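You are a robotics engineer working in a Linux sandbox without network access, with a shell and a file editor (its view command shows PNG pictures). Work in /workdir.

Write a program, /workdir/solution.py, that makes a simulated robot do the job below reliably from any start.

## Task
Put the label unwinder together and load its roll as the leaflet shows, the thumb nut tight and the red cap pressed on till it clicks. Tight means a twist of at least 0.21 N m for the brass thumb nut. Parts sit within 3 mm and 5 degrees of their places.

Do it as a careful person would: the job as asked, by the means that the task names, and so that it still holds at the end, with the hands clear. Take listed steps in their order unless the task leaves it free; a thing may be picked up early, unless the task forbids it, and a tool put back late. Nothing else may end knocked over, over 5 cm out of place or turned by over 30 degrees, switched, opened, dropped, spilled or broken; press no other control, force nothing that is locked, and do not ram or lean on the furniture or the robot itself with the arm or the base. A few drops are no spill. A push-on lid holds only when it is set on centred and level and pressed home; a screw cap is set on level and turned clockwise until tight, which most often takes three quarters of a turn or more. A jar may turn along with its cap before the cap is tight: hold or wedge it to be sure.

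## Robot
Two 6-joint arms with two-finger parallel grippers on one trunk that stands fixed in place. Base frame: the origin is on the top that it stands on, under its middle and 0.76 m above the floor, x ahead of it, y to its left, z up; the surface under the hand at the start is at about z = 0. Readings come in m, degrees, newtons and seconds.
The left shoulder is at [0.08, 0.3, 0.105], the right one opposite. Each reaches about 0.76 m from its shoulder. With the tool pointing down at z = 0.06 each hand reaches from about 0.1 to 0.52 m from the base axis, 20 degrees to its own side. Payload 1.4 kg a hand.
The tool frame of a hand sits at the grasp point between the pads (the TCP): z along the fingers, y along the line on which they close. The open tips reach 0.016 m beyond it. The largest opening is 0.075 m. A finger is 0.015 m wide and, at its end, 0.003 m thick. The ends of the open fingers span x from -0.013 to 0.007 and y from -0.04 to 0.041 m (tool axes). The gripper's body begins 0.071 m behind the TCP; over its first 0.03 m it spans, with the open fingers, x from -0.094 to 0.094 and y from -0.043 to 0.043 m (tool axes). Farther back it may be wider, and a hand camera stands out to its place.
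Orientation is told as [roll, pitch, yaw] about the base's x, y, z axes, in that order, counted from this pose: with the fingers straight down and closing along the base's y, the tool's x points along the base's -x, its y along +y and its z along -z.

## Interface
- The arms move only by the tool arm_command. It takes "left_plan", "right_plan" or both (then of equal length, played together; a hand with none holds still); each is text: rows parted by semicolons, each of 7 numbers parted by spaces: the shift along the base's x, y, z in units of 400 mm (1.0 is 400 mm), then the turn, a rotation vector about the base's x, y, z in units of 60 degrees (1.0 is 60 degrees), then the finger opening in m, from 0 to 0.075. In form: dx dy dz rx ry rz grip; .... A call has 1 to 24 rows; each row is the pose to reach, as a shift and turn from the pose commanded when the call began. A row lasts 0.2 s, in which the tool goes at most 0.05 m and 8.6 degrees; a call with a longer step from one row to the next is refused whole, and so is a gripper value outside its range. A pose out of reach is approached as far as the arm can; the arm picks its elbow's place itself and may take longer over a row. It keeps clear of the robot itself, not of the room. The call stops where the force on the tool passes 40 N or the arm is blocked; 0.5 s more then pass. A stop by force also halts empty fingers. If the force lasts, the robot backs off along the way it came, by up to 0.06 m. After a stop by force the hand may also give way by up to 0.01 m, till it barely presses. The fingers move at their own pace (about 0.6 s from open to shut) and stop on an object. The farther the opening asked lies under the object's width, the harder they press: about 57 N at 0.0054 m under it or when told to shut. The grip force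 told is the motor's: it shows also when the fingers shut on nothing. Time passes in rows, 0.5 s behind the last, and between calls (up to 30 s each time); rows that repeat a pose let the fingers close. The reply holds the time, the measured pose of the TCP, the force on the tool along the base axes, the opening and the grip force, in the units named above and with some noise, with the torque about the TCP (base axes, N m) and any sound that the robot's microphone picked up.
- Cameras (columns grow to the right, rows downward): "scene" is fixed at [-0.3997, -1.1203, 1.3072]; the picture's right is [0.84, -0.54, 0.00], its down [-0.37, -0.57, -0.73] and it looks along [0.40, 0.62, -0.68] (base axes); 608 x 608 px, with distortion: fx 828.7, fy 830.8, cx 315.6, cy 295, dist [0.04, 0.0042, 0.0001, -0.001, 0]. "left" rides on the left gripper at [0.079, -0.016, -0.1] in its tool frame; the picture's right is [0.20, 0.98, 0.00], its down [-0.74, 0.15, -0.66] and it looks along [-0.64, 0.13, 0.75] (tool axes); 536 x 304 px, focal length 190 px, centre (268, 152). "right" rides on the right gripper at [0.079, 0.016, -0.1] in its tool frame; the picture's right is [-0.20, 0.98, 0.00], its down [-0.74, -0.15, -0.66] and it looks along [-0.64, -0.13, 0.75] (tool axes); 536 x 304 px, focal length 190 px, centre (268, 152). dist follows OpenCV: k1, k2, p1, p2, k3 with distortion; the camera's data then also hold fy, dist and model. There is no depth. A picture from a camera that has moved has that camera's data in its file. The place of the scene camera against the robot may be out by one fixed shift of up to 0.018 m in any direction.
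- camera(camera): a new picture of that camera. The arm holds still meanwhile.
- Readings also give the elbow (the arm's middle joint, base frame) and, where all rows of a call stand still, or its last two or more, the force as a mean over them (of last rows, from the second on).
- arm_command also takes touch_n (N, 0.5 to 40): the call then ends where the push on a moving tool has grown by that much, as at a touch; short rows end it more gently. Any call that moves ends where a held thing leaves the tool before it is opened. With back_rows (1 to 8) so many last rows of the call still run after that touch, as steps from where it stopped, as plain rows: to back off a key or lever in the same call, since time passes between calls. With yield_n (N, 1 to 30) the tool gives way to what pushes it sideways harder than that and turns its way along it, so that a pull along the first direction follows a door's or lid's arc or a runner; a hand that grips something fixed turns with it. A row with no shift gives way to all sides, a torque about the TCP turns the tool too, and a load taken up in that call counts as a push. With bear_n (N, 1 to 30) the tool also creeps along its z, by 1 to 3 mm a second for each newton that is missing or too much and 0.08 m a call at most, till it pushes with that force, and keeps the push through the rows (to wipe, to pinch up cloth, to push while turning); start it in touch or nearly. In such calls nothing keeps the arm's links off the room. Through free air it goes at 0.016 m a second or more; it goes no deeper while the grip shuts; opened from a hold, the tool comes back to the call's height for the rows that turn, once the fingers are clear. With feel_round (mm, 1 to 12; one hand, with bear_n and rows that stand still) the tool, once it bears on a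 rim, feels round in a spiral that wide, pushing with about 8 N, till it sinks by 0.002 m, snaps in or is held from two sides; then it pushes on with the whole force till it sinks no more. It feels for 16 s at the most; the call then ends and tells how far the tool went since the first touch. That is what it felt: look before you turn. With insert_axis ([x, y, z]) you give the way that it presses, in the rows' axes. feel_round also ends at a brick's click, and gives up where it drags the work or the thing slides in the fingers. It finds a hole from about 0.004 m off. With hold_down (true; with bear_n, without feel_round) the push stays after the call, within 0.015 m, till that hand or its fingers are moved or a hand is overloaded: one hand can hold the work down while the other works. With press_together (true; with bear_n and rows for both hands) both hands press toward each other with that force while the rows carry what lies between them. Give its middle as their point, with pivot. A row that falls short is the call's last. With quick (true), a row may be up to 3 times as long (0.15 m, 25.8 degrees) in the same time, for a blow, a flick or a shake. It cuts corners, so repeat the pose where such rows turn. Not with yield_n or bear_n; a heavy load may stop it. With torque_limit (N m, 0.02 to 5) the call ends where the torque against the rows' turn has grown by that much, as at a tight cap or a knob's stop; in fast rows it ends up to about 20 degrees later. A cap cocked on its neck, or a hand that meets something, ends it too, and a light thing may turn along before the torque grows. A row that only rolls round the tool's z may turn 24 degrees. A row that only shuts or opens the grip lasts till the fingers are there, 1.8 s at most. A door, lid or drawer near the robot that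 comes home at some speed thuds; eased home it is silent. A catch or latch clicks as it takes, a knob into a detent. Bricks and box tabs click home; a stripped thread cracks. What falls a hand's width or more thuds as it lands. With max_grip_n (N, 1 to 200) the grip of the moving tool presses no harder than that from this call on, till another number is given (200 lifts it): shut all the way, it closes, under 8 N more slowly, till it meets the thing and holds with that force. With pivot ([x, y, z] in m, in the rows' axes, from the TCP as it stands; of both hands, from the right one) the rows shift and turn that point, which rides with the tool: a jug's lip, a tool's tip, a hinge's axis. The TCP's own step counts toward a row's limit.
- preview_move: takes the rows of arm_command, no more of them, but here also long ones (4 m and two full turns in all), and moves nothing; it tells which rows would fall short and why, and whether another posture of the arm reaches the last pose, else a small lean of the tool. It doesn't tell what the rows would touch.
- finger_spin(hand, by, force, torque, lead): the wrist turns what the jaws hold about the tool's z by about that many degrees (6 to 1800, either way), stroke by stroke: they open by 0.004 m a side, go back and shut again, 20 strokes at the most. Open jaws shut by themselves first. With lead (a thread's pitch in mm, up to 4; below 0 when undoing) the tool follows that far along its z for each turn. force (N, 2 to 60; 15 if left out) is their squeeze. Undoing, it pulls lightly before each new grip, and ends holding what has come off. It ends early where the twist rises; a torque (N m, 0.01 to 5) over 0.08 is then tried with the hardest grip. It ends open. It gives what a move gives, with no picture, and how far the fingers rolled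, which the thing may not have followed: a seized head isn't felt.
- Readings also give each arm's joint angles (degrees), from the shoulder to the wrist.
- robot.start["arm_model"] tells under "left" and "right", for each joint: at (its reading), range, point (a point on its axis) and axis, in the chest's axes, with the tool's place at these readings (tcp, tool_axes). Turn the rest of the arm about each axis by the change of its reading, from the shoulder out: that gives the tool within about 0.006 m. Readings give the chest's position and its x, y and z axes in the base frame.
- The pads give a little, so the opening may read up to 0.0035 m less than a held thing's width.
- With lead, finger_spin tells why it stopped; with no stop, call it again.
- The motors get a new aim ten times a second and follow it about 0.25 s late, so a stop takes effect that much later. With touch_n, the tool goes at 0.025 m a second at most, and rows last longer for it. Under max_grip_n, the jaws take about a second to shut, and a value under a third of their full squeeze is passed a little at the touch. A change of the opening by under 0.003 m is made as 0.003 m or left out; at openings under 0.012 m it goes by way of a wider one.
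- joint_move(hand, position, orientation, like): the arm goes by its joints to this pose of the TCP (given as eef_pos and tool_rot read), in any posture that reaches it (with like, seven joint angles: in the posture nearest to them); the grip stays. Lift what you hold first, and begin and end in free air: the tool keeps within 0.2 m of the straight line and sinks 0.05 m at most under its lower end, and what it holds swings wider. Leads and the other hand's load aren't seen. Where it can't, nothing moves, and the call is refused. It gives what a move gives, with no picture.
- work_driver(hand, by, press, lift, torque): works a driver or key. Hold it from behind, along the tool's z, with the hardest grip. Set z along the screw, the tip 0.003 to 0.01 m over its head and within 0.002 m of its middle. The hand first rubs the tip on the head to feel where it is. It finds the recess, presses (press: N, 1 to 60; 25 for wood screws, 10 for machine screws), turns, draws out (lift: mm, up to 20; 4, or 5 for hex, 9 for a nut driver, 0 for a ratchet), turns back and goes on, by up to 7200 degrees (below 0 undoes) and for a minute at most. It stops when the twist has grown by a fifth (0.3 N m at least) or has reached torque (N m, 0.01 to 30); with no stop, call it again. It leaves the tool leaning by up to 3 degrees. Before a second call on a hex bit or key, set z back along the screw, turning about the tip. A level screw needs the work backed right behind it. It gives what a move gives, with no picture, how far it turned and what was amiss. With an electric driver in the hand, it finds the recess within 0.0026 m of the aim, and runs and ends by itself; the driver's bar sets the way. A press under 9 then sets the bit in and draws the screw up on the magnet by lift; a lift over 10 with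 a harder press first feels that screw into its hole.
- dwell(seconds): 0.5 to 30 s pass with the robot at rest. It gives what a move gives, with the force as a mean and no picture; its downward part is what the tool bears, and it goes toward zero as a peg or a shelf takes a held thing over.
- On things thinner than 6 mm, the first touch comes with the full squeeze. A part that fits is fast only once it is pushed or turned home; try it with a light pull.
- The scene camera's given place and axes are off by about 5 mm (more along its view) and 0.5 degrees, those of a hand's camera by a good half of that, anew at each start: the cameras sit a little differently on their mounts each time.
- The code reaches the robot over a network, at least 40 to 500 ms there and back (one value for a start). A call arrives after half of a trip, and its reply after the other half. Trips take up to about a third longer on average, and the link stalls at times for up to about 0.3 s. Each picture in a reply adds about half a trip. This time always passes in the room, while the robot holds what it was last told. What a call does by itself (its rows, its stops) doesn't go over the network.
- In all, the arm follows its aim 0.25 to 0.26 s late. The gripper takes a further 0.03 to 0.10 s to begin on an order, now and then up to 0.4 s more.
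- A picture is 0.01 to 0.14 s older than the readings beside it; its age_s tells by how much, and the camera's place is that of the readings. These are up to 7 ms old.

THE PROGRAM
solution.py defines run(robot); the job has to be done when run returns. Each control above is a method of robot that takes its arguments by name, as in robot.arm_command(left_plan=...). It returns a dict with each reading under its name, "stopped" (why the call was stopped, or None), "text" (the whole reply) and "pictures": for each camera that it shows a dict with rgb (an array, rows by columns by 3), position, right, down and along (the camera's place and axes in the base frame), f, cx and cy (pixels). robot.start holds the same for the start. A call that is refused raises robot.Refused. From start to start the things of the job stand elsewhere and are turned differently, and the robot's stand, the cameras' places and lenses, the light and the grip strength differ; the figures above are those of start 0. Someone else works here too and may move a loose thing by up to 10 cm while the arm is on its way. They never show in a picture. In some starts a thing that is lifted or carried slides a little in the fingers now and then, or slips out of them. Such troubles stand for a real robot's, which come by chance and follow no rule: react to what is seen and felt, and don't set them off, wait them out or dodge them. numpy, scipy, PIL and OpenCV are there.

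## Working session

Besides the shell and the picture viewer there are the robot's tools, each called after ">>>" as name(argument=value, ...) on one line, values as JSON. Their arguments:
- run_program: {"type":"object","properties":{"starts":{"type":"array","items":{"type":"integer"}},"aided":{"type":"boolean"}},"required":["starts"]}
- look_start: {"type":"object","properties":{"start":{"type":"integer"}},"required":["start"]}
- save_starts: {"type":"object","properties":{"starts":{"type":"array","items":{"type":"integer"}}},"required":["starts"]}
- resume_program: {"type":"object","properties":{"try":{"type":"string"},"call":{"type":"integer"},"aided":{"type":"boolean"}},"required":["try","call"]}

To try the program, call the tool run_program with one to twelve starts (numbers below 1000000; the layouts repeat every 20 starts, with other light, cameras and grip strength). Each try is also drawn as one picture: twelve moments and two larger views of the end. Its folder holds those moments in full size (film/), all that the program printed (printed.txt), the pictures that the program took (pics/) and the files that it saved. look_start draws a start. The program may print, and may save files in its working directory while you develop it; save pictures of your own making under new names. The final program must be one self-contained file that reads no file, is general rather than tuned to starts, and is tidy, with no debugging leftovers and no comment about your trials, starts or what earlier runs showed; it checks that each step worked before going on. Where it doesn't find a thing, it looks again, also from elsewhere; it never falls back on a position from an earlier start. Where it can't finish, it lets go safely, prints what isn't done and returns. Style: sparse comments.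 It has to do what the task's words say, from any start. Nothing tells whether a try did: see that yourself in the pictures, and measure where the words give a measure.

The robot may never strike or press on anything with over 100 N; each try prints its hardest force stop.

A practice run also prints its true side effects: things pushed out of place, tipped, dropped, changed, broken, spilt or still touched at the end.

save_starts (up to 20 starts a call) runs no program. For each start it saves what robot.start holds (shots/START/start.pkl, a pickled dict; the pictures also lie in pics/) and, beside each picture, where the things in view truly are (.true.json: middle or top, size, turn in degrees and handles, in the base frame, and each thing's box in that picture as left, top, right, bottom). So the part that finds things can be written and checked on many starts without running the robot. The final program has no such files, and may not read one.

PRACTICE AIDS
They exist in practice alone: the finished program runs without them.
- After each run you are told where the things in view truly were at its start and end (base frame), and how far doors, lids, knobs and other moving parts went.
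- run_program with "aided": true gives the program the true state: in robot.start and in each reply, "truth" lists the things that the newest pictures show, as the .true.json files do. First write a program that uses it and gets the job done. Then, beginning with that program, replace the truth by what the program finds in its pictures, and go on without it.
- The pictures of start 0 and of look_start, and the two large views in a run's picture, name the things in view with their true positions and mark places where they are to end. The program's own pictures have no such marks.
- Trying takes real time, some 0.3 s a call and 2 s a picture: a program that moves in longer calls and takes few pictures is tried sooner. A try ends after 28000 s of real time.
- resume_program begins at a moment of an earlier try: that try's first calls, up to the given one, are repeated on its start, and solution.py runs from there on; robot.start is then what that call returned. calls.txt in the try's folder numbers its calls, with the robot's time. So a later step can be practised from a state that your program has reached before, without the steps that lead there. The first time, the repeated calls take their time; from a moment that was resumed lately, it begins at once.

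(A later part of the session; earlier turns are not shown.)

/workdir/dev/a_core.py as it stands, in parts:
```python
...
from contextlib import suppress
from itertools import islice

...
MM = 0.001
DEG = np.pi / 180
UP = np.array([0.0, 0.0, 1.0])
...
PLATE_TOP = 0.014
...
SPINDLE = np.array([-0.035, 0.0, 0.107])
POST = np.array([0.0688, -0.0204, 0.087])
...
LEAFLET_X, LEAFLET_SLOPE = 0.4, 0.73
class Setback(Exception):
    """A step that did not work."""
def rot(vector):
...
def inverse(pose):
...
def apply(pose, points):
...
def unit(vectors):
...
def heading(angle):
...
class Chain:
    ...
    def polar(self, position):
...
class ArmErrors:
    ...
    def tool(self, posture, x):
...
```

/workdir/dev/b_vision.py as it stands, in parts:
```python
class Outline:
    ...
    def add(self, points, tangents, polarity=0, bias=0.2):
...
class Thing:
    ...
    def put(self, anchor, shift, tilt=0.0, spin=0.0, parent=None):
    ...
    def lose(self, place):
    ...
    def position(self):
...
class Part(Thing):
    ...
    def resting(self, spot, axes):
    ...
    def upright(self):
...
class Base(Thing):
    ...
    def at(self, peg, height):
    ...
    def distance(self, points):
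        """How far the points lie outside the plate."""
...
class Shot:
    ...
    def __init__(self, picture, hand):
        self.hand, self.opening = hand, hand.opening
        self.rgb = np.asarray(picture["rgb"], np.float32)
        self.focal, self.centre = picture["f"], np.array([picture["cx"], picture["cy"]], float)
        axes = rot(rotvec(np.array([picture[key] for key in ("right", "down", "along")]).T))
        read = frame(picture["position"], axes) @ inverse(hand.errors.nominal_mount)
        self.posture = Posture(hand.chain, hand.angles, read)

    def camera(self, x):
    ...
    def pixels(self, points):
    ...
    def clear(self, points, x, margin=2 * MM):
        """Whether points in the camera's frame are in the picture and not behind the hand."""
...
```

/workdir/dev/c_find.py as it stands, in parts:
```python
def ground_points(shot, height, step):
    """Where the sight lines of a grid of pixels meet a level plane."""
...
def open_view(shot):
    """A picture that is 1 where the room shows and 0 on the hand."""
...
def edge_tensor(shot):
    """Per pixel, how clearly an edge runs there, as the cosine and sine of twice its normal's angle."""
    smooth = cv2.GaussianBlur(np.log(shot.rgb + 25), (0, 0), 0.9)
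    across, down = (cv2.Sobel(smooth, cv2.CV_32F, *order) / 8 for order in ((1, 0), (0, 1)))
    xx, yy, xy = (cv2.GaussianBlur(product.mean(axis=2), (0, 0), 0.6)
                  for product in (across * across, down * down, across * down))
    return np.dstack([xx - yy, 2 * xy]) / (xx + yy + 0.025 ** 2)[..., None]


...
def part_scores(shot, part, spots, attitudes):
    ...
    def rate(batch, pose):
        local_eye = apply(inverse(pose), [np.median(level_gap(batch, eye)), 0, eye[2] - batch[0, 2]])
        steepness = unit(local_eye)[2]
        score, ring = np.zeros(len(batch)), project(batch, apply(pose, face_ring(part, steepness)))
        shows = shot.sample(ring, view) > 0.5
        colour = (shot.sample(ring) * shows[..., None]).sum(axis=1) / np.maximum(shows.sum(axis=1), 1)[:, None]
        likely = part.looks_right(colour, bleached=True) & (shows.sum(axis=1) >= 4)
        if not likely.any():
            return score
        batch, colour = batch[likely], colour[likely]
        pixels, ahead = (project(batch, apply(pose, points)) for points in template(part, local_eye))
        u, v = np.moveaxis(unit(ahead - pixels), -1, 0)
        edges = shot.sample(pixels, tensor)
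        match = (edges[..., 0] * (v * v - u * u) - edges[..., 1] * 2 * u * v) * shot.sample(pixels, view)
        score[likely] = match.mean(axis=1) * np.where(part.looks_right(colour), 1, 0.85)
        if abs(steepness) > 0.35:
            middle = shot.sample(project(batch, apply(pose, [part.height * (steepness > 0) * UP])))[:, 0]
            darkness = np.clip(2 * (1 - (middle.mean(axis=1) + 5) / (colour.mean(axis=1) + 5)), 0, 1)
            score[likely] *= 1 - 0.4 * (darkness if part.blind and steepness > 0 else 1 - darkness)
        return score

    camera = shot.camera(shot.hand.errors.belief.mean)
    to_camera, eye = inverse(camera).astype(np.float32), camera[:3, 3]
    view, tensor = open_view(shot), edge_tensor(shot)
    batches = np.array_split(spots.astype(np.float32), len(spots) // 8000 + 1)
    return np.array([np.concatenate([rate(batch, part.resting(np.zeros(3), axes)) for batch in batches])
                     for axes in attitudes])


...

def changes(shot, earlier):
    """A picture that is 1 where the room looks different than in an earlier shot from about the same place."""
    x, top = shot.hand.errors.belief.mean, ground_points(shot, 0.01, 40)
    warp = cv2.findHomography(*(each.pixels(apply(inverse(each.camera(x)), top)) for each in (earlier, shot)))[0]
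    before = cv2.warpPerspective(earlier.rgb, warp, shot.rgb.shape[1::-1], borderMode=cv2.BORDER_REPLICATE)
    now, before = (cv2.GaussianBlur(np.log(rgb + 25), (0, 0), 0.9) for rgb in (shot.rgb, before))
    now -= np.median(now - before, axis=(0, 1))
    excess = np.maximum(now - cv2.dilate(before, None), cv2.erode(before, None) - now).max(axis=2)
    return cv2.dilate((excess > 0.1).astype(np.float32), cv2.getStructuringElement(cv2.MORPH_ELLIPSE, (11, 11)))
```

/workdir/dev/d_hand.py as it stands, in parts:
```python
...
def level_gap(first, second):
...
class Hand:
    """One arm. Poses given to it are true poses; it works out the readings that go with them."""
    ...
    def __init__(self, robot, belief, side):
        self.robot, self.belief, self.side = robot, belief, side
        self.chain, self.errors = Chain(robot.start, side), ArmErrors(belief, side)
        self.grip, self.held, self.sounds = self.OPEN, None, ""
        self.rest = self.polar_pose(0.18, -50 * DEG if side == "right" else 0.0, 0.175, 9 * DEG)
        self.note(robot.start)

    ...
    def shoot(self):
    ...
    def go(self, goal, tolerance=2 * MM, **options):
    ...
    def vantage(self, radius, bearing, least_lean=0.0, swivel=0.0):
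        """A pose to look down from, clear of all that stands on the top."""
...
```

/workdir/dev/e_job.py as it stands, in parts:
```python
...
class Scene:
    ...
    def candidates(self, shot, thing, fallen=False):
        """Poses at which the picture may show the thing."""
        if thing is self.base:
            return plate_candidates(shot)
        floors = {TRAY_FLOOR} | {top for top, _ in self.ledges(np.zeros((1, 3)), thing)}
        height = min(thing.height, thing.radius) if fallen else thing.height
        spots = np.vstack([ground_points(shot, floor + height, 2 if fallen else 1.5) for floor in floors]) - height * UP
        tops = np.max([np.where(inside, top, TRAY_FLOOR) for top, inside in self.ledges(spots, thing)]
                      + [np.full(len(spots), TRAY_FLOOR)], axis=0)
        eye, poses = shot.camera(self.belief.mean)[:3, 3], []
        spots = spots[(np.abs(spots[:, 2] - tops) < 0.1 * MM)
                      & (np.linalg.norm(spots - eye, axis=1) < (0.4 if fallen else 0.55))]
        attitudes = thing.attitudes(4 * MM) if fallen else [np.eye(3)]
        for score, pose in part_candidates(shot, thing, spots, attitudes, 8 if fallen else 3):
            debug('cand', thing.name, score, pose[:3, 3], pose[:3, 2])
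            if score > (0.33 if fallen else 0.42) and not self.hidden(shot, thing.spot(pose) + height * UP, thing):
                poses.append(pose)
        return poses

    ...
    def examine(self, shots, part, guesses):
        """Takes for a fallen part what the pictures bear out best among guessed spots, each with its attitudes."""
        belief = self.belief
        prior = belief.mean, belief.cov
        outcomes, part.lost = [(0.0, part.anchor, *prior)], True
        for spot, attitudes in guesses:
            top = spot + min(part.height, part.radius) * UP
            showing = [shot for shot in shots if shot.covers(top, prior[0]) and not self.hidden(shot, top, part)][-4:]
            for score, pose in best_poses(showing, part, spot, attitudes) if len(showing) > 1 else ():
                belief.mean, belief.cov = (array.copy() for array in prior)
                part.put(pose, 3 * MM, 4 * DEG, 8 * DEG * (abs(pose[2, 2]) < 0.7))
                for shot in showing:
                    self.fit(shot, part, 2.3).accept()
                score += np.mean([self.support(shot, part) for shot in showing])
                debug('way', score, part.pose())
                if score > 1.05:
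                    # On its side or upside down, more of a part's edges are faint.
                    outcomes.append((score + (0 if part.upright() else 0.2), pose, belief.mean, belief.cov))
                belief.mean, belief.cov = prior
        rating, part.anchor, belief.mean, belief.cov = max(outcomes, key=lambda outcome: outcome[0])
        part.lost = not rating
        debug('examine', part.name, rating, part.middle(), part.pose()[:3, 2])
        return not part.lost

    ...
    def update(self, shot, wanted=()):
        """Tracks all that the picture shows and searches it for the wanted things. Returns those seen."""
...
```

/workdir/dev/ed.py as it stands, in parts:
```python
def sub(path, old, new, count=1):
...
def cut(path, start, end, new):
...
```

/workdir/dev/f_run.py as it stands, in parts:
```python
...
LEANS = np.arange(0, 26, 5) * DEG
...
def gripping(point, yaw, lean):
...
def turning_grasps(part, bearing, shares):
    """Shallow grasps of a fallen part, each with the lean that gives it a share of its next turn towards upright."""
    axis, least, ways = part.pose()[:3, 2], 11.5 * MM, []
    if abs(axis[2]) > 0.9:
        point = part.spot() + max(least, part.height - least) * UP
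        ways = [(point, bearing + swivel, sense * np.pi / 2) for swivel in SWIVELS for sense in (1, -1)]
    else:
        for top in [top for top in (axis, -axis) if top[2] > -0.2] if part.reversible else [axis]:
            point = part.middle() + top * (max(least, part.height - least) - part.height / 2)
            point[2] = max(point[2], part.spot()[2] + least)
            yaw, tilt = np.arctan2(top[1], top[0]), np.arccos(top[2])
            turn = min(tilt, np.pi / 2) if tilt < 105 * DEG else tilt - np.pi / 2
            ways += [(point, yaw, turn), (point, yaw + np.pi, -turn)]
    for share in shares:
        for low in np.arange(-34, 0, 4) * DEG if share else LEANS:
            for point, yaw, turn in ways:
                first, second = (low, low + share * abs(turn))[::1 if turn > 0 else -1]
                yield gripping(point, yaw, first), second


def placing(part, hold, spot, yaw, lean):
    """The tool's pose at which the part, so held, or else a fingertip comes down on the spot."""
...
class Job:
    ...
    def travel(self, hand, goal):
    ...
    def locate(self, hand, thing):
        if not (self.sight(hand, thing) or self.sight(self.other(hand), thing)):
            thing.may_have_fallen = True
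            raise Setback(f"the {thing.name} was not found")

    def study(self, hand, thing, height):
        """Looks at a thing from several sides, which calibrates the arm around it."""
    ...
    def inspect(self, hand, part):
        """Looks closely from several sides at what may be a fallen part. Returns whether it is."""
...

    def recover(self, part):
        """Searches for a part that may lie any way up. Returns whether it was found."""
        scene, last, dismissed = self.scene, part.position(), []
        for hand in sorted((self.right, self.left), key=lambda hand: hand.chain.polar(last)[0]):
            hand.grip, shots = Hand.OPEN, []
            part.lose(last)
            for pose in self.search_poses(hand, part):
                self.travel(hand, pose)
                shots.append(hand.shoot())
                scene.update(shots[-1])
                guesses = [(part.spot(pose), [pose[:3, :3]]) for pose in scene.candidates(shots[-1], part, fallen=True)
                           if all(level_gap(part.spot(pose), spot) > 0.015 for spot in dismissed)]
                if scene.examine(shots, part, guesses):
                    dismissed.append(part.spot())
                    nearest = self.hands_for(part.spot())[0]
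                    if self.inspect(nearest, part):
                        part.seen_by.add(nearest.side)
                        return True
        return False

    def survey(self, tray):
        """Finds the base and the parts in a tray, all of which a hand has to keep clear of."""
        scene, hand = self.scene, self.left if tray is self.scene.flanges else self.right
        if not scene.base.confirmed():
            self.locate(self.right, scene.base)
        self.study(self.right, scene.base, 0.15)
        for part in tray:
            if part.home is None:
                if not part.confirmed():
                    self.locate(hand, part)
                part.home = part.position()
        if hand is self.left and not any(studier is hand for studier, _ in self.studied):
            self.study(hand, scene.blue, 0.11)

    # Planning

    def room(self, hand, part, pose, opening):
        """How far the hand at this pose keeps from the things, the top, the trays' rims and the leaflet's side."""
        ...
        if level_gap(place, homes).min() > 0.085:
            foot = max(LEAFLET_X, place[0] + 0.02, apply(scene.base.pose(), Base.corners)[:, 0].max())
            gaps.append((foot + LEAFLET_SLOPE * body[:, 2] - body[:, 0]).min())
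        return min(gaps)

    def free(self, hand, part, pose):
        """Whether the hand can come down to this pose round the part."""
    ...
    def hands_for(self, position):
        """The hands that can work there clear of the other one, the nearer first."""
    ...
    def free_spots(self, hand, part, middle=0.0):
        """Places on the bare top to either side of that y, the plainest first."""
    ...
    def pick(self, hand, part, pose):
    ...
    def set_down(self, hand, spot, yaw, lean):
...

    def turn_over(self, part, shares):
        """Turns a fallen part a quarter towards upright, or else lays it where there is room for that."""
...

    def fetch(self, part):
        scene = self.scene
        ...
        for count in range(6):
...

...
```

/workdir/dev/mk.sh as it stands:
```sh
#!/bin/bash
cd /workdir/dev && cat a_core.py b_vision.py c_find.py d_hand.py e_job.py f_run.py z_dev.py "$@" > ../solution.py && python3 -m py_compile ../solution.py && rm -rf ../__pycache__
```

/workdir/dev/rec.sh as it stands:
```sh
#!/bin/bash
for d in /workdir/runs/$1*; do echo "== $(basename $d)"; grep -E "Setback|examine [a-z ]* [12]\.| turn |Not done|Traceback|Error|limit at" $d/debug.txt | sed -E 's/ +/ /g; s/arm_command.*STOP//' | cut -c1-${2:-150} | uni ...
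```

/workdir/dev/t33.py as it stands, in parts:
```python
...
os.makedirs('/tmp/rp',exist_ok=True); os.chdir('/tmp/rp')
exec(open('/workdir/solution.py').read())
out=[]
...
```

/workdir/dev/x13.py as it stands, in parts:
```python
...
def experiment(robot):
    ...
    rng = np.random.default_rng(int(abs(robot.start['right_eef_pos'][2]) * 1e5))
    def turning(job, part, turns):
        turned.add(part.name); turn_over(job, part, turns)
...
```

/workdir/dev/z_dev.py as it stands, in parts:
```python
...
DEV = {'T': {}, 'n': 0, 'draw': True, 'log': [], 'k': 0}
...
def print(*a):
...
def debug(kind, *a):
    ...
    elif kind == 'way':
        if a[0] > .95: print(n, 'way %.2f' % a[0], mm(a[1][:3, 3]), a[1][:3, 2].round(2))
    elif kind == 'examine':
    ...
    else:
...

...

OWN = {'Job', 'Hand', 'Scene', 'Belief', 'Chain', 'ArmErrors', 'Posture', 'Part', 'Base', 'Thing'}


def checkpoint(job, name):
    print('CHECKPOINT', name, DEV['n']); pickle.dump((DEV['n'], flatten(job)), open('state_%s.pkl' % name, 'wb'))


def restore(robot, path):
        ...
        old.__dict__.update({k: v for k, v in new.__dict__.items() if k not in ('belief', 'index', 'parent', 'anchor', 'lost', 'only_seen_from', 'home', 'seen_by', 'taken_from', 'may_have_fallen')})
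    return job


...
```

View /tmp/pic.png

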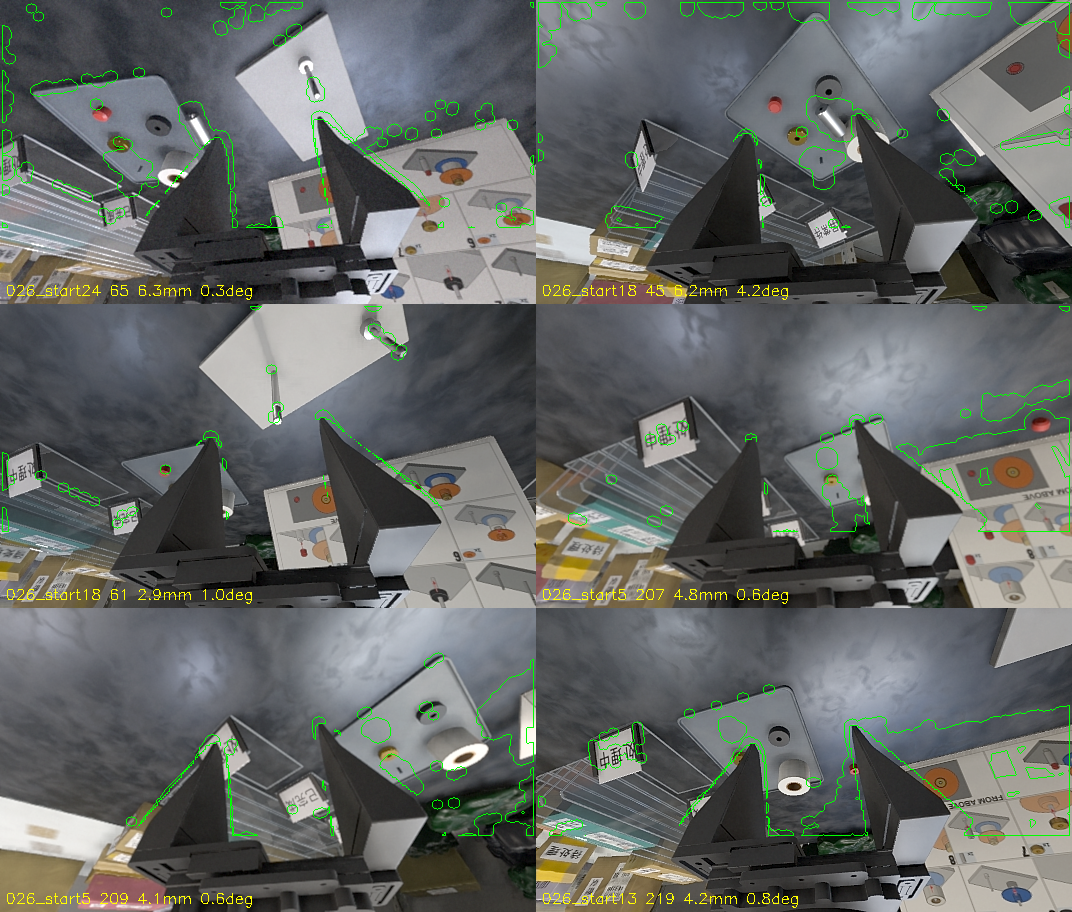

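```bash
cd /workdir/dev; python3 - <<'EOF'
from ed import *
cut('c_find.py','def changes(shot, earlier):',None,'''def changes(shot, earlier, part):
    """A picture that is 1 at the part's first place and where an earlier shot from the same pose looks different."""
    x, top = shot.hand.errors.belief.mean, ground_points(shot, 0.01, 40)
    warp = cv2.findHomography(*(each.pixels(apply(inverse(each.camera(x)), top)) for each in (earlier, shot)))[0]
    aligned = cv2.warpPerspective(earlier.rgb, warp, shot.rgb.shape[1::-1], borderMode=cv2.BORDER_REPLICATE)
    now, *befores = (cv2.GaussianBlur(np.log(rgb + 25), (0, 0), 0.9) for rgb in (shot.rgb, aligned, earlier.rgb))
    now -= np.median(now - befores[0], axis=(0, 1))
    excess = np.min([np.maximum(now - cv2.dilate(before, None), cv2.erode(before, None) - now).max(axis=2)
                     for before in befores], axis=0)
    mask, home = (excess > 0.1).astype(np.float32), apply(inverse(shot.camera(x)), part.home + part.centre)
    if home[2] > 0.05:
        radius = shot.focal * np.hypot(part.radius, part.height / 2) / home[2]
        cv2.circle(mask, shot.pixels(home).astype(int).tolist(), int(radius), 1, cv2.FILLED)
    return cv2.dilate(mask, cv2.getStructuringElement(cv2.MORPH_ELLIPSE, (11, 11)))
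''')
sub('c_find.py','view, tensor = open_view(shot), edge_tensor(shot)','view, tensor = open_view(shot) * shot.of_interest, edge_tensor(shot)')
sub('c_find.py','''        steepness = unit(local_eye)[2]
''','''        steepness = 0.0 if part.reversible and pose[2, 2] < 0.7 else unit(local_eye)[2]
''')
sub('b_vision.py','self.hand, self.opening = hand, hand.opening','self.hand, self.opening, self.of_interest = hand, hand.opening, 1.0')
sub('e_job.py','''                if score > 1.05:
                    # On its side or upside down, more of a part's edges are faint.
                    outcomes.append((score + (0 if part.upright() else 0.2), pose, belief.mean, belief.cov))
''','''                # On its side or upside down, more of a part's edges are faint.
                score += 0 if part.upright() else 0.2
                if score > 1.1:
                    outcomes.append((score, pose, belief.mean, belief.cov))
''')
sub('e_job.py','(0.33 if fallen else 0.42)','(0.27 if fallen else 0.42)')
sub('z_dev.py','a[0] > .95','a[0] > .8')
sub('d_hand.py','''        self.grip, self.held, self.sounds = self.OPEN, None, ""
''','''        self.grip, self.held, self.sounds, self.album = self.OPEN, None, "", []
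''')
cut('f_run.py','    def recover(self, part):','    def survey(self','''    def recover(self, part):
        """Searches for a part that may lie any way up, by what has changed. Returns whether it was found."""
        scene, last, dismissed, shots = self.scene, part.position(), [], []
        for hand in sorted((self.right, self.left), key=lambda hand: hand.chain.polar(last)[0]):
            hand.grip = Hand.OPEN
            part.lose(last)
            for earlier in sorted(hand.album, key=lambda shot: level_gap(shot.posture.read[:3, 3], last)):
                viewpoint = hand.errors.tool(earlier.posture, self.belief.mean)
                self.travel(hand, viewpoint)
                hand.go(viewpoint)
                shot = hand.shoot()
                scene.update(shot)
                shot.of_interest = changes(shot, earlier, part)
                shots.append(shot)
                guesses = [(part.spot(pose), [pose[:3, :3]]) for pose in scene.candidates(shot, part, fallen=True)
                           if all(level_gap(part.spot(pose), spot) > 0.015 for spot in dismissed)]
                if scene.examine(shots, part, guesses):
                    dismissed.append(part.spot())
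                    nearest = self.hands_for(part.spot())[0]
                    if self.inspect(nearest, part):
                        part.seen_by.add(nearest.side)
                        return True
        return False

    def fill_album(self, hand, tray):
        """Takes pictures from the tray to the middle of the top, to tell later where something has fallen."""
        radius, bearing = hand.chain.polar(np.mean([part.home for part in tray], axis=0))
        inwards = -np.sign(hand.chain.root[1])
        bearings = np.arange(bearing - 15 * DEG * inwards, 80 * DEG * inwards, 20 * DEG * inwards)
        for count, bearing in enumerate(bearings):
            self.travel(hand, hand.vantage(0.14 if count % 2 else max(0.25, radius - 0.04 * (count + 1)), bearing))
            hand.album.append(hand.shoot())
            self.scene.update(hand.album[-1])

''')
sub('f_run.py','''            self.study(hand, scene.blue, 0.11)
''','''            self.study(hand, scene.blue, 0.11)
        if not hand.album:
            self.fill_album(hand, tray)
''')
sub('f_run.py','''            foot = max(LEAFLET_X, place[0] + 0.02, apply(scene.base.pose(), Base.corners)[:, 0].max())
''','''            foot = max(LEAFLET_X, 0 if part.lost else place[0] + 0.02, *apply(scene.base.pose(), Base.corners)[:, 0])
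''')
sub('f_run.py','''        for low in np.arange(-34, 0, 4) * DEG if share else LEANS:
            for point, yaw, turn in ways:
                first, second = (low, low + share * abs(turn))[::1 if turn > 0 else -1]
                yield gripping(point, yaw, first), second
''','''        lows = np.arange(-34, 0, 4) * DEG if share else np.array([0, 10, -10, 20, -20, 30]) * DEG
        for askew, low, (point, yaw, turn) in product([0] if len(ways) > 4 else [0, 18, -18], lows, ways):
            first, second = (low, low + share * abs(turn))[::1 if turn > 0 else -1]
            yield gripping(point, yaw + askew * DEG, first), second
''')
sub('a_core.py','import islice','import islice, product')
sub('c_find.py','''(cv2.GaussianBlur(product.mean(axis=2), (0, 0), 0.6)
                  for product in (''','''(cv2.GaussianBlur(term.mean(axis=2), (0, 0), 0.6)
                  for term in (''')
cut('f_run.py','    def turn_over(self','    def fetch(self','''    def bays(self, hand, part):
        """Free spots, each with a yaw at which the hand has room to lean far either way."""
        for middle in ((self.scene.base.position()[1] + hand.chain.root[1]) / 2, hand.chain.root[1], 0.0):
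            for spot, swivel in product(self.free_spots(hand, part, middle), (60, -60, 75, -75, 45, -45)):
                radius, bearing = hand.chain.polar(spot)
                poses = (gripping(spot + 0.012 * UP, bearing + swivel * DEG, lean * DEG) for lean in (-30, 48))
                if radius > 0.185 and all(self.free(hand, part, pose) for pose in poses):
                    yield spot, bearing + swivel * DEG

    def turn_over(self, part, shares):
        """Turns a fallen part a quarter towards upright, or else lays it where there is room for that."""
        for hand in self.hands_for(part.spot()):
            bays = None
            for pose, lean in turning_grasps(part, hand.chain.polar(part.spot())[1], shares):
                if not self.free(hand, part, pose):
                    continue
                hold = inverse(pose) @ part.pose()
                bays = list(islice(self.bays(hand, part), 6)) if bays is None else bays
                for spot, yaw in bays:
                    if self.free(hand, part, placing(part, hold, spot, yaw, lean)):
                        debug('turn', hand.side, np.arctan2(-pose[2, 0], -pose[2, 2]) / DEG, lean / DEG, spot, (yaw - hand.chain.polar(spot)[1]) / DEG)
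                        self.pick(hand, part, part.pose() @ inverse(hold))
                        return self.set_down(hand, spot, yaw, lean)
        raise Setback(f"the {part.name} cannot be turned upright")

''')
sub('z_dev.py',"'Base', 'Thing'}","'Base', 'Thing', 'Shot'}")
sub('z_dev.py',"""    return job
""","""    for hand in (job.right, job.left): hand.__dict__.setdefault('album', [])
    return job
""")
sub('z_dev.py',"""def checkpoint(job, name):
""","""def checkpoint(job, name):
    if name not in ('hub', 'thumb'): return print('CHECKPOINT', name, DEV['n'])
""")
EOF
./mk.sh x0.py
cat > t34.py <<'EOF'
# Monte Carlo: a lying roller somewhere between its home and the post, with the stack on the spindle
import sys, os, pickle, glob
os.makedirs('/tmp/rp',exist_ok=True); os.chdir('/tmp/rp')
exec(open('/workdir/solution.py').read())
res=[]
def debug(k,*a):
    if k=='turn': res.append('%s%.0f/%.0f'%(a[0][0],a[1],a[2]))
class Stop(Exception): pass
def stop(*a): raise Stop
busyness=lambda s,spots,r: np.zeros(len(spots))
files=sorted(glob.glob('/workdir/runs/020_*/state_thumb.pkl'))[int(sys.argv[1])::2]
for f in files:
    rng=np.random.default_rng(1); job=restore(None,f); sc=job.scene; part=sc.roller; R=job.right; t0=time.time(); res.clear()
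    for p in sc.parts: p.__dict__.setdefault('may_have_fallen',False)
    job.travel=lambda *a: None; job.pick=stop
    for h in (job.right,job.left): h.shoot=lambda: None
    (r0,b0),(r1,b1)=R.chain.polar(part.home),R.chain.polar(sc.base.at(POST,0))
    for i in range(8):
        while True:
            s=[0,0,0,.3,.5,.7,.9,1][i]; r=np.interp(s,[0,.25,.75,1],[r0,min(r0,.27),min(r0,.27),r1])
            spot=R.chain.root+r*heading(b0+(b1-b0)*np.interp(s,[.2,.8],[0,1]))+np.r_[rng.normal(0,.035,2),0]
            spot[2]=PLATE_TOP if sc.base.distance(spot)==0 else .004*(s==0)
            if level_gap(spot,sc.base.at(SPINDLE,0))>.065 and level_gap(spot,sc.base.at(POST,0))>.025 and not 0<sc.base.distance(spot)<.015: break
        part.put(part.resting(spot,rot(UP*rng.uniform(0,6.3))@rot([0,np.pi/2,0])),MM)
        try: job.turn_over(part,(1,.91,.84,0))
        except Stop: pass
        except Setback:
            res.append('NONE(s%.1f r%.2f x%.2f sp%.0f po%.0f sw%.0f bays%d)'%(s,R.chain.polar(spot)[0],spot[0],level_gap(spot,sc.base.at(SPINDLE,0))*1e3,level_gap(spot,sc.base.at(POST,0))*1e3,((np.arctan2(*part.pose()[1::-1,2])-R.chain.polar(spot)[1])/DEG+90)%180-90,len(list(islice(job.bays(R,part),6)))))
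    builtins.print(f.split('/')[-2][4:],'%.0fs'%(time.time()-t0),*res,flush=True)
EOF
(OMP_NUM_THREADS=1 python3 t34.py 0 > /tmp/o1 2>&1 & OMP_NUM_THREADS=1 python3 t34.py 1 > /tmp/o2 2>&1; wait); cat /tmp/o1 /tmp/o2
```

```text
start22 29s r-34/56 r-30/60 r-34/56 r-34/56 r-30/60 r-30/60 r-22/60 r-0/0
start24 59s r-0/0 r-0/0 r-0/0 r-30/60 r-30/60 NONE(s0.7 r0.29 x0.35 sp74 po174 sw-31 bays6) NONE(s0.9 r0.15 x0.21 sp73 po33 sw88 bays6) r-30/60
start26 24s r42/-34 r42/-34 r42/-34 r-30/60 r-30/60 r-0/0 NONE(s0.9 r0.31 x0.30 sp82 po35 sw-43 bays6) r-30/60
start29 55s r42/-34 r42/-34 r-34/56 r-30/60 r-30/60 r-34/56 r-10/-10 r-18/58
start34 31s r-0/0 r-0/0 r-0/0 r-0/0 r-30/60 r20/20 r-0/0 l-18/58
start38 48s r30/30 r10/10 r20/20 r-34/56 r-34/56 NONE(s0.7 r0.26 x0.31 sp68 po38 sw-28 bays6) r-22/60 r-34/56
start23 35s r30/30 r10/10 r10/10 r-34/56 r-30/60 r10/10 r-34/56 r-10/-10
start25 19s r42/-34 r42/-34 r42/-34 r48/-34 r-30/60 r-34/56 r56/-34 r48/-34
start27 44s r20/20 r-0/0 r10/10 r-22/60 r-34/56 r-22/60 NONE(s0.9 r0.28 x0.22 sp72 po48 sw35 bays6) l-0/0
start31 51s r-0/0 r-0/0 r-0/0 r-30/60 NONE(s0.5 r0.32 x0.37 sp94 po136 sw-17 bays6) NONE(s0.7 r0.34 x0.39 sp111 po69 sw-4 bays6) NONE(s0.9 r0.29 x0.32 sp76 po30 sw-90 bays6) r-0/0
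start36 17s r42/-34 r42/-34 r42/-34 r-30/60 r-34/56 r-30/60 r-34/56 r-30/60
start39 8s r-34/56 r-30/60 r-34/56 r-30/60 r-34/56 r-30/60 NONE(s0.9 r0.38 x0.28 sp66 po55 sw-13 bays6) l-34/56
```

```bash
cd /workdir/dev; sed -i 's/def turning(job, part, turns)/def turning(job, part, turns)/' x13.py; ./mk.sh x13.py; cp ../solution.py /tmp/sol027.py
```

```text
(no output)
```

>>> run_program(starts=[2,24,9,18,6,10], aided=true)

```text
start 2: the program ran to its end; ended at 495 s after 227 calls; force stops 0; side effects: none; picture: runs/027_start2/film.png
truly, at the start (base frame, m): unwinder base middle [0.258, -0.152, 0.053], turned 79.0 degrees; brake collar middle [0.228, -0.433, 0.01], turned -94.0 degrees; blue hub flange middle [0.293, 0.243, 0.017], turned -103.0 degrees; blank label roll middle [0.317, -0.445, 0.025], turned -94.0 degrees; orange top flange middle [0.418, 0.215, 0.013], turned -103.0 degrees; guide roller middle [0.316, -0.53, 0.029], turned -94.0 degrees; brass thumb nut middle [0.247, -0.515, 0.012], turned -94.0 degrees; red post cap middle [0.19, -0.496, 0.012], turned -94.0 degrees; unwinder parts tray middle [0.259, -0.481, 0.01], turned -94.0 degrees; flange tray middle [0.356, 0.229, 0.005], turned -103.0 degrees; left end divider middle [0.445, 0.394, 0.045], turned -91.0 degrees; status card middle [0.188, -0.685, 0.033], turned -90.0 degrees; status card middle [0.602, 0.279, 0.033], turned -91.0 degrees; in-progress sign stand middle [0.249, -0.685, 0.026], turned -90.0 degrees; pending sign stand middle [0.663, 0.278, 0.026], turned -91.0 degrees; status card middle [0.388, -0.685, 0.033], turned -90.0 degrees
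truly, at the end (base frame, m): unwinder base middle [0.258, -0.152, 0.053], turned 79.0 degrees; brake collar middle [0.231, -0.434, 0.01], turned -94.0 degrees; blue hub flange middle [0.293, 0.243, 0.017], turned -103.0 degrees; blank label roll middle [0.324, -0.446, 0.025], turned -93.0 degrees; orange top flange middle [0.418, 0.215, 0.013], turned -103.0 degrees; guide roller middle [0.336, 0.102, 0.01], turned -34.0 degrees; brass thumb nut middle [0.251, -0.516, 0.012], turned -94.0 degrees; red post cap middle [0.194, -0.497, 0.012], turned -94.0 degrees; unwinder parts tray middle [0.264, -0.482, 0.01], turned -94.0 degrees; flange tray middle [0.356, 0.229, 0.005], turned -103.0 degrees; status card middle [0.188, -0.685, 0.033], turned -90.0 degrees; label unwinder leaflet middle [0.522, -0.146, 0.133], turned -82.0 degrees; in-progress sign stand middle [0.249, -0.685, 0.026], turned -90.0 degrees; status card middle [0.388, -0.685, 0.033], turned -90.0 degrees; done sign stand middle [0.449, -0.685, 0.026], turned -90.0 degrees; status card middle [0.602, 0.279, 0.033], turned -91.0 degrees
guide roller attempts 6 calls 227

start 24: the program ran to its end; ended at 504 s after 270 calls; force stops 0; side effects: none; picture: runs/027_start24/film.png
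truly, at the start (base frame, m): unwinder base middle [0.299, -0.199, 0.053], turned -167.0 degrees; brake collar middle [0.232, -0.518, 0.01], turned -106.0 degrees; blue hub flange middle [0.3, 0.146, 0.017], turned -95.0 degrees; blank label roll middle [0.317, -0.547, 0.025], turned -106.0 degrees; orange top flange middle [0.428, 0.134, 0.013], turned -95.0 degrees; guide roller middle [0.299, -0.63, 0.029], turned -106.0 degrees; brass thumb nut middle [0.234, -0.601, 0.012], turned -106.0 degrees; red post cap middle [0.183, -0.571, 0.012], turned -106.0 degrees; left end divider middle [0.445, 0.294, 0.045], turned -91.0 degrees; label unwinder leaflet middle [0.545, -0.216, 0.133], turned -89.0 degrees; flange tray middle [0.364, 0.14, 0.005], turned -95.0 degrees; status card middle [0.602, 0.179, 0.033], turned -91.0 degrees; tall carton middle [0.317, 0.545, 0.143], turned -97.0 degrees; pending sign stand middle [0.663, 0.178, 0.026], turned -91.0 degrees; flat carton middle [0.623, 0.506, 0.053], turned -100.0 degrees; unwinder parts tray middle [0.253, -0.571, 0.01], turned -106.0 degrees
truly, at the end (base frame, m): unwinder base middle [0.299, -0.199, 0.053], turned -167.0 degrees; brake collar middle [0.232, -0.518, 0.01], turned -106.0 degrees; blue hub flange middle [0.3, 0.146, 0.017], turned -95.0 degrees; blank label roll middle [0.317, -0.549, 0.025], turned -108.0 degrees; orange top flange middle [0.428, 0.134, 0.013], turned -95.0 degrees; guide roller middle [0.364, -0.549, 0.018], turned -139.0 degrees; brass thumb nut middle [0.234, -0.601, 0.012], turned -106.0 degrees; red post cap middle [0.182, -0.571, 0.012], turned -106.0 degrees; unwinder parts tray middle [0.253, -0.571, 0.01], turned -106.0 degrees; flange tray middle [0.364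, 0.14, 0.005], turned -95.0 degrees; status card middle [0.188, -0.785, 0.033], turned -90.0 degrees; in-progress sign stand middle [0.249, -0.785, 0.026], turned -90.0 degrees; left end divider middle [0.445, 0.294, 0.045], turned -91.0 degrees; label unwinder leaflet middle [0.545, -0.216, 0.133], turned -89.0 degrees; status card middle [0.388, -0.785, 0.033], turned -90.0 degrees
guide roller attempts 6 calls 270

start 9: the program ran to its end; ended at 480 s after 222 calls; force stops 0; side effects: unwinder roller is still touched; picture: runs/027_start9/film.png
truly, at the start (base frame, m): unwinder base middle [0.231, -0.199, 0.053], turned 12.0 degrees; brake collar middle [0.255, -0.513, 0.01], turned -77.0 degrees; blue hub flange middle [0.314, 0.151, 0.017], turned -91.0 degrees; blank label roll middle [0.344, -0.498, 0.025], turned -77.0 degrees; orange top flange middle [0.442, 0.15, 0.013], turned -91.0 degrees; guide roller middle [0.367, -0.58, 0.029], turned -77.0 degrees; brass thumb nut middle [0.297, -0.586, 0.012], turned -77.0 degrees; red post cap middle [0.237, -0.584, 0.012], turned -77.0 degrees; left end divider middle [0.445, 0.344, 0.045], turned -91.0 degrees; label unwinder leaflet middle [0.52, -0.163, 0.133], turned -94.0 degrees; flange tray middle [0.378, 0.151, 0.005], turned -91.0 degrees; status card middle [0.602, 0.229, 0.033], turned -91.0 degrees; pending sign stand middle [0.663, 0.228, 0.026], turned -91.0 degrees; unwinder parts tray middle [0.299, -0.549, 0.01], turned -77.0 degrees; tall carton middle [0.317, 0.595, 0.143], turned -97.0 degrees; flat carton middle [0.623, 0.556, 0.053], turned -100.0 degrees
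truly, at the end (base frame, m): unwinder base middle [0.231, -0.199, 0.053], turned 12.0 degrees; brake collar middle [0.255, -0.513, 0.01], turned -77.0 degrees; blue hub flange middle [0.314, 0.151, 0.017], turned -91.0 degrees; blank label roll middle [0.344, -0.498, 0.025], turned -77.0 degrees; orange top flange middle [0.442, 0.15, 0.013], turned -91.0 degrees; guide roller middle [0.302, -0.205, 0.135], turned 79.0 degrees; brass thumb nut middle [0.297, -0.586, 0.012], turned -77.0 degrees; red post cap middle [0.237, -0.584, 0.012], turned -77.0 degrees; label unwinder leaflet middle [0.521, -0.163, 0.133], turned -94.0 degrees; left end divider middle [0.445, 0.344, 0.045], turned -91.0 degrees; flange tray middle [0.378, 0.151, 0.005], turned -91.0 degrees; tall carton middle [0.317, 0.595, 0.143], turned -97.0 degrees; unwinder parts tray middle [0.299, -0.549, 0.01], turned -77.0 degrees; status card middle [0.602, 0.229, 0.033], turned -91.0 degrees; pending sign stand middle [0.663, 0.228, 0.026], turned -91.0 degrees
guide roller attempts 6 calls 222

start 18: the program ran to its end; ended at 503 s after 251 calls; force stops 0; side effects: none; picture: runs/027_start18/film.png
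truly, at the start (base frame, m): unwinder base middle [0.285, -0.255, 0.053], turned 104.0 degrees; brake collar middle [0.388, -0.524, 0.01], turned -97.0 degrees; blue hub flange middle [0.269, 0.145, 0.017], turned -90.0 degrees; blank label roll middle [0.477, -0.54, 0.025], turned -97.0 degrees; orange top flange middle [0.397, 0.145, 0.013], turned -90.0 degrees; guide roller middle [0.472, -0.625, 0.029], turned -97.0 degrees; brass thumb nut middle [0.403, -0.607, 0.012], turned -97.0 degrees; red post cap middle [0.347, -0.585, 0.012], turned -97.0 degrees; left end divider middle [0.495, 0.294, 0.045], turned -91.0 degrees; status card middle [0.238, -0.785, 0.033], turned -90.0 degrees; flange tray middle [0.333, 0.145, 0.005], turned -90.0 degrees; in-progress sign stand middle [0.299, -0.785, 0.026], turned -90.0 degrees; unwinder parts tray middle [0.417, -0.573, 0.01], turned -97.0 degrees; tall carton middle [0.367, 0.545, 0.143], turned -97.0 degrees; status card middle [0.652, 0.179, 0.033], turned -91.0 degrees; status card middle [0.438, -0.785, 0.033], turned -90.0 degrees
truly, at the end (base frame, m): unwinder base middle [0.285, -0.255, 0.053], turned 104.0 degrees; brake collar middle [0.388, -0.524, 0.01], turned -97.0 degrees; blue hub flange middle [0.269, 0.145, 0.017], turned -90.0 degrees; blank label roll middle [0.477, -0.54, 0.025], turned -97.0 degrees; orange top flange middle [0.397, 0.145, 0.013], turned -90.0 degrees; guide roller middle [0.435, -0.645, 0.014], turned 103.0 degrees; brass thumb nut middle [0.403, -0.606, 0.012], turned -97.0 degrees; red post cap middle [0.347, -0.585, 0.012], turned -97.0 degrees; flange tray middle [0.333, 0.145, 0.005], turned -90.0 degrees; unwinder parts tray middle [0.417, -0.573, 0.01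], turned -97.0 degrees; status card middle [0.238, -0.785, 0.033], turned -90.0 degrees; in-progress sign stand middle [0.299, -0.785, 0.026], turned -90.0 degrees
guide roller attempts 6 calls 251

start 6: the program ran to its end; ended at 939 s after 421 calls; force stops 0; side effects: none; picture: runs/027_start6/film.png
truly, at the start (base frame, m): unwinder base middle [0.26, -0.09, 0.053], turned 24.0 degrees; brake collar middle [0.408, -0.385, 0.01], turned -91.0 degrees; blue hub flange middle [0.248, 0.244, 0.017], turned -92.0 degrees; blank label roll middle [0.498, -0.391, 0.025], turned -91.0 degrees; orange top flange middle [0.376, 0.239, 0.013], turned -92.0 degrees; guide roller middle [0.502, -0.476, 0.029], turned -91.0 degrees; brass thumb nut middle [0.432, -0.466, 0.012], turned -91.0 degrees; red post cap middle [0.374, -0.45, 0.012], turned -91.0 degrees; flange tray middle [0.312, 0.242, 0.005], turned -92.0 degrees; status card middle [0.238, -0.635, 0.033], turned -90.0 degrees; in-progress sign stand middle [0.299, -0.635, 0.026], turned -90.0 degrees; left end divider middle [0.495, 0.444, 0.045], turned -91.0 degrees; unwinder parts tray middle [0.442, -0.431, 0.01], turned -91.0 degrees; status card middle [0.438, -0.635, 0.033], turned -90.0 degrees; status card middle [0.652, 0.329, 0.033], turned -91.0 degrees; done sign stand middle [0.499, -0.635, 0.026], turned -90.0 degrees
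truly, at the end (base frame, m): unwinder base middle [0.26, -0.09, 0.053], turned 24.0 degrees; brake collar middle [0.411, -0.388, 0.01], turned -89.0 degrees; blue hub flange middle [0.248, 0.244, 0.017], turned -92.0 degrees; orange top flange middle [0.376, 0.239, 0.013], turned -92.0 degrees; guide roller middle [0.33, -0.081, 0.051], turned 42.0 degrees; red post cap middle [0.33, -0.081, 0.086], turned 82.0 degrees; label unwinder leaflet middle [0.523, -0.107, 0.133], turned -85.0 degrees; flange tray middle [0.312, 0.242, 0.005], turned -92.0 degrees; left end divider middle [0.495, 0.444, 0.045], turned -91.0 degrees; unwinder parts tray middle [0.448, -0.433, 0.01], turned -89.0 degrees; tall carton middle [0.367, 0.695, 0.143], turned -97.0 degrees; status card middle [0.652, 0.329, 0.033], turned -91.0 degrees
guide roller attempts 3 calls 180
red cap attempts 3 calls 421

start 10: the program ran to its end; ended at 887 s after 347 calls; force stops 0; side effects: none; picture: runs/027_start10/film.png
truly, at the start (base frame, m): unwinder base middle [0.252, -0.131, 0.053], turned -160.0 degrees; brake collar middle [0.313, -0.488, 0.01], turned -99.0 degrees; blue hub flange middle [0.246, 0.133, 0.017], turned -87.0 degrees; blank label roll middle [0.401, -0.507, 0.025], turned -99.0 degrees; orange top flange middle [0.374, 0.14, 0.013], turned -87.0 degrees; guide roller middle [0.393, -0.592, 0.029], turned -99.0 degrees; brass thumb nut middle [0.325, -0.571, 0.012], turned -99.0 degrees; red post cap middle [0.27, -0.548, 0.012], turned -99.0 degrees; left end divider middle [0.495, 0.344, 0.045], turned -91.0 degrees; unwinder parts tray middle [0.341, -0.538, 0.01], turned -99.0 degrees; flange tray middle [0.31, 0.137, 0.005],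 turned -87.0 degrees; status card middle [0.238, -0.735, 0.033], turned -90.0 degrees; in-progress sign stand middle [0.299, -0.735, 0.026], turned -90.0 degrees; status card middle [0.652, 0.229, 0.033], turned -91.0 degrees; tall carton middle [0.367, 0.595, 0.143], turned -97.0 degrees; pending sign stand middle [0.713, 0.228, 0.026], turned -91.0 degrees
truly, at the end (base frame, m): unwinder base middle [0.243, -0.224, 0.053], turned -160.0 degrees; brake collar middle [0.329, -0.505, 0.01], turned -109.0 degrees; blue hub flange middle [0.246, 0.133, 0.017], turned -87.0 degrees; blank label roll middle [0.413, -0.539, 0.025], turned -109.0 degrees; orange top flange middle [0.374, 0.14, 0.013], turned -87.0 degrees; guide roller middle [0.172, -0.229, 0.051], turned 145.0 degrees; brass thumb nut middle [0.328, -0.589, 0.012], turned -109.0 degrees; red post cap middle [0.245, -0.562, 0.014], turned -73.0 degrees; unwinder parts tray middle [0.35, -0.559, 0.01], turned -109.0 degrees; status card middle [0.238, -0.735, 0.033], turned -90.0 degrees; in-progress sign stand middle [0.299, -0.735, 0.026], turned -90.0 degrees; flange tray middle [0.31, 0.137, 0.005], turned -87.0 degrees; status card middle [0.438, -0.735, 0.033], turned -90.0 degrees; left end divider middle [0.495, 0.344, 0.045], turned -91.0 degrees; tall carton middle [0.367, 0.595, 0.143], turned -97.0 degrees; done sign stand middle [0.499, -0.735, 0.026], turned -90.0 degrees
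guide roller attempts 1 calls 150
red cap attempts 6 calls 347
```

```bash
cd /workdir/dev; ./rec.sh 027 125 | sed -E 's/examine (guide|red|thumb) //' | awk '/^==/{n=0} {n++; if(n<28) print}'
```

```text
== 027_start10
Setback: TEST DROP guide roller.
#69 roller 1.62 [ 354.7 -322.3 7.7] [ 0.23 -0.97 0.01] true ([0.37, -0.32, 0.01], 90)
#77 roller 1.74 [ 353.4 -320.7 11.7] [-0.24 0.97 -0. ] true ([0.37, -0.32, 0.01], 90)
#79 turn right -30.0 59.91 [ 0.24 -0.382 0. ] 60.0
#110 roller 1.64 [ 240.7 -383. 28.3] [-0.01 0.01 1. ] true ([0.257, -0.383, 0.025], 179)
#118 roller 1.71 [ 240.8 -383.8 25.6] [-0. -0. 1.] true ([0.257, -0.383, 0.025], 179)
Setback: TEST DROP red cap.
#181 cap 1.55 [ 222.4 -562. 15.8] [ 0.17 0.68 -0.72] true ([0.239, -0.561, 0.014], 135)
#189 cap 1.51 [ 223.2 -563.2 14.4] [ 0.2 0.68 -0.71] true ([0.239, -0.561, 0.014], 135)
#191 turn right 10.98 -34.0 [ 0.24 -0.382 0. ] 60.0
Setback: the fingers did not close on the red cap.
#213 cap 1.64 [ 224.5 -562.5 14.7] [ 0.21 0.69 -0.69] true ([0.24, -0.561, 0.014], 135)
#221 cap 1.61 [ 224. -563.2 14.7] [ 0.21 0.68 -0.71] true ([0.24, -0.561, 0.014], 135)
#223 turn right -0.0 0.0 [ 0.24 -0.382 0. ] 60.0
Setback: the fingers did not close on the red cap.
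#244 cap 1.62 [ 226.3 -563.5 14.1] [ 0.23 0.71 -0.67] true ([0.242, -0.562, 0.014], 135)
#252 cap 1.64 [ 226.4 -564. 14.6] [ 0.22 0.67 -0.71] true ([0.242, -0.562, 0.014], 135)
#254 turn right 11.0 -34.0 [ 0.24 -0.382 0. ] 60.0
Setback: the fingers did not close on the red cap.
#273 cap 1.11 [ 305. -500.3 16.6] [-0.48 0.55 -0.69] true ([0.243, -0.562, 0.014], 135)
#284 cap 1.62 [ 227.7 -563. 14.5] [ 0.22 0.7 -0.68] true ([0.243, -0.562, 0.014], 135)
#292 cap 1.61 [ 227.4 -563.9 15.1] [ 0.22 0.67 -0.7 ] true ([0.243, -0.562, 0.014], 135)
#294 turn right 10.82 -34.0 [ 0.24 -0.382 0. ] 60.0
Setback: the fingers did not close on the red cap.
#313 cap 1.12 [ 306.1 -500.8 16. ] [-0.55 0.45 -0.7 ] true ([0.244, -0.562, 0.014], 135)
#324 cap 1.59 [ 229.4 -564. 14.5] [ 0.22 0.69 -0.69] true ([0.244, -0.562, 0.014], 135)
== 027_start18
Setback: TEST DROP guide roller.
      2 Setback: the guide roller was not found.
== 027_start2
Setback: TEST DROP guide roller.
#66 roller 1.35 [ 314. -539.5 33. ] [ 0.01 -0. 1. ] true ([0.326, -0.543, 0.029], 0)
#74 roller 1.40 [ 314.1 -541.7 31.9] [-0. 0.01 1. ] true ([0.326, -0.543, 0.029], 0)
Setback: TEST DROP guide roller.
#102 roller 1.29 [ 312.8 -585.3 18.5] [-0.11 0.94 0.32] true ([0.321, -0.592, 0.016], 104)
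#110 roller 1.30 [ 311.2 -589.1 16.2] [-0.02 0.97 0.24] true ([0.321, -0.592, 0.016], 104)
#116 turn right -0.0 0.0 [0.28 0.04 0. ] -75.0
Setback: the guide roller slipped out of the fingers.
#141 roller 1.53 [ 312.5 -585.2 15.5] [-0.03 0.97 0.25] true ([0.32, -0.588, 0.016], 105)
#149 roller 1.41 [ 310.7 -583.1 17.5] [-0.01 0.96 0.27] true ([0.32, -0.588, 0.016], 105)
#155 turn right -22.0 52.47 [0.28 0.04 0. ] -75.0
#189 roller 1.53 [278.2 44.3 24.2] [-0. -0.03 1. ] true ([0.296, 0.036, 0.025], 180)
#198 roller 1.42 [277.7 42. 27.9] [-0.01 0. 1. ] true ([0.296, 0.036, 0.025], 180)
Setback: the guide roller slipped out of the fingers.
== 027_start24
Setback: TEST DROP guide roller.
      2 Setback: the guide roller was not found.
== 027_start6
Setback: the guide roller is not where it was.
Setback: TEST DROP guide roller.
#68 roller 1.78 [ 333.8 -241. 27.5] [-0. -0. 1.] true ([0.349, -0.24, 0.025], 0)
#76 roller 1.61 [ 336.4 -240.9 25.5] [ 0.01 -0. 1. ] true ([0.349, -0.24, 0.025], 0)
Setback: TEST DROP guide roller.
#99 roller 1.26 [ 335.6 -358.2 18.2] [ 0.9 -0.43 -0.11] true ([0.35, -0.356, 0.018], 97)
#107 roller 1.34 [ 336.4 -357.8 18.5] [-0.9 0.42 0.12] true ([0.35, -0.356, 0.018], 97)
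#109 turn right 48.99 -34.0 [ 0.3 -0.255 0. ] 45.0
#139 roller 1.64 [ 299. -256.8 26.4] [-0.01 -0. 1. ] true ([0.311, -0.256, 0.025], 180)
#147 roller 1.63 [ 298.2 -256.6 24.6] [0.01 0. 1. ] true ([0.311, -0.256, 0.025], 180)
Setback: TEST DROP red cap.
#209 cap 1.72 [ 363.5 -472.8 10.2] [-0.02 0.02 1. ] true ([0.376, -0.469, 0.012], 0)
#217 cap 1.59 [ 362.9 -471.3 11.2] [ 0. -0. 1.] true ([0.376, -0.469, 0.012], 0)
Setback: TEST DROP red cap.
#245 cap 1.71 [ 372.9 -446.2 11.4] [-0.02 0.01 1. ] true ([0.386, -0.444, 0.012], 0)
#253 cap 1.67 [ 372.1 -445.5 12.3] [0.01 0. 1. ] true ([0.386, -0.444, 0.012], 0)
Setback: TEST DROP red cap.
#274 cap 1.17 [305.9 -81. 16.1] [-0.15 -0.73 -0.67] true ([0.425, -0.279, 0.008], 180)
#293 cap 1.70 [ 412.8 -281.8 7.1] [ 0.06 -0.02 -1. ] true ([0.425, -0.279, 0.008], 180)
#301 cap 1.70 [ 411.2 -279.8 7.4] [ 0.01 -0. -1. ] true ([0.425, -0.279, 0.008], 180)
#303 turn right 47.9 -34.0 [ 0.28 -0.275 0. ] 45.0
#336 cap 1.28 [ 283.7 -271.7 12.2] [-0.02 0.02 1. ] true ([0.297, -0.271, 0.009], 87)
#344 cap 1.37 [ 283.4 -272.1 9.6] [-0.63 -0.78 0.01] true ([0.297, -0.271, 0.009], 87)
#346 turn right 47.44 -34.0 [ 0.28 -0.315 0. ] 60.0
#378 cap 1.63 [ 282.1 -314.6 7.1] [-0.06 0.02 1. ] true ([0.295, -0.313, 0.008], 0)
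#386 cap 1.66 [ 281. -314.5 8.8] [-0.01 0. 1. ] true ([0.295, -0.313, 0.008], 0)
== 027_start9
Setback: TEST DROP guide roller.
#69 roller 1.27 [ 346.2 -187.2 18.3] [-0.52 -0.78 0.33] true ([0.355, -0.188, 0.011], 90)
#77 roller 1.55 [ 352.1 -189.6 12.5] [ 0.37 0.93 -0.01] true ([0.355, -0.188, 0.011], 90)
#83 turn right -22.0 59.9 [ 0.24 -0.371 0. ] 45.0
Setback: the guide roller could not be set down.
Setback: no hand pose to fit the guide roller.
#133 roller 1.28 [ 357.6 -191.3 7.4] [0.46 0.88 0.07] true ([0.356, -0.19, 0.011], 90)
#141 roller 1.81 [ 354.2 -191.2 12. ] [0.49 0.87 0.02] true ([0.356, -0.19, 0.011], 90)
#147 turn right -10.0 -10.0 [ 0.24 -0.371 0. ] 45.0
#180 roller 1.16 [ 238.9 -368.2 12.3] [-0.76 -0.65 0.07] true ([0.244, -0.368, 0.011], 90)
#188 roller 1.49 [ 242.6 -371.8 10.9] [0.91 0.41 0.02] true ([0.244, -0.368, 0.011], 90)
#194 turn right -34.0 54.84 [ 0.24 -0.351 0. ] 45.0
Setback: the guide roller could not be set down.
      2 Setback: the base is not where it was.
```

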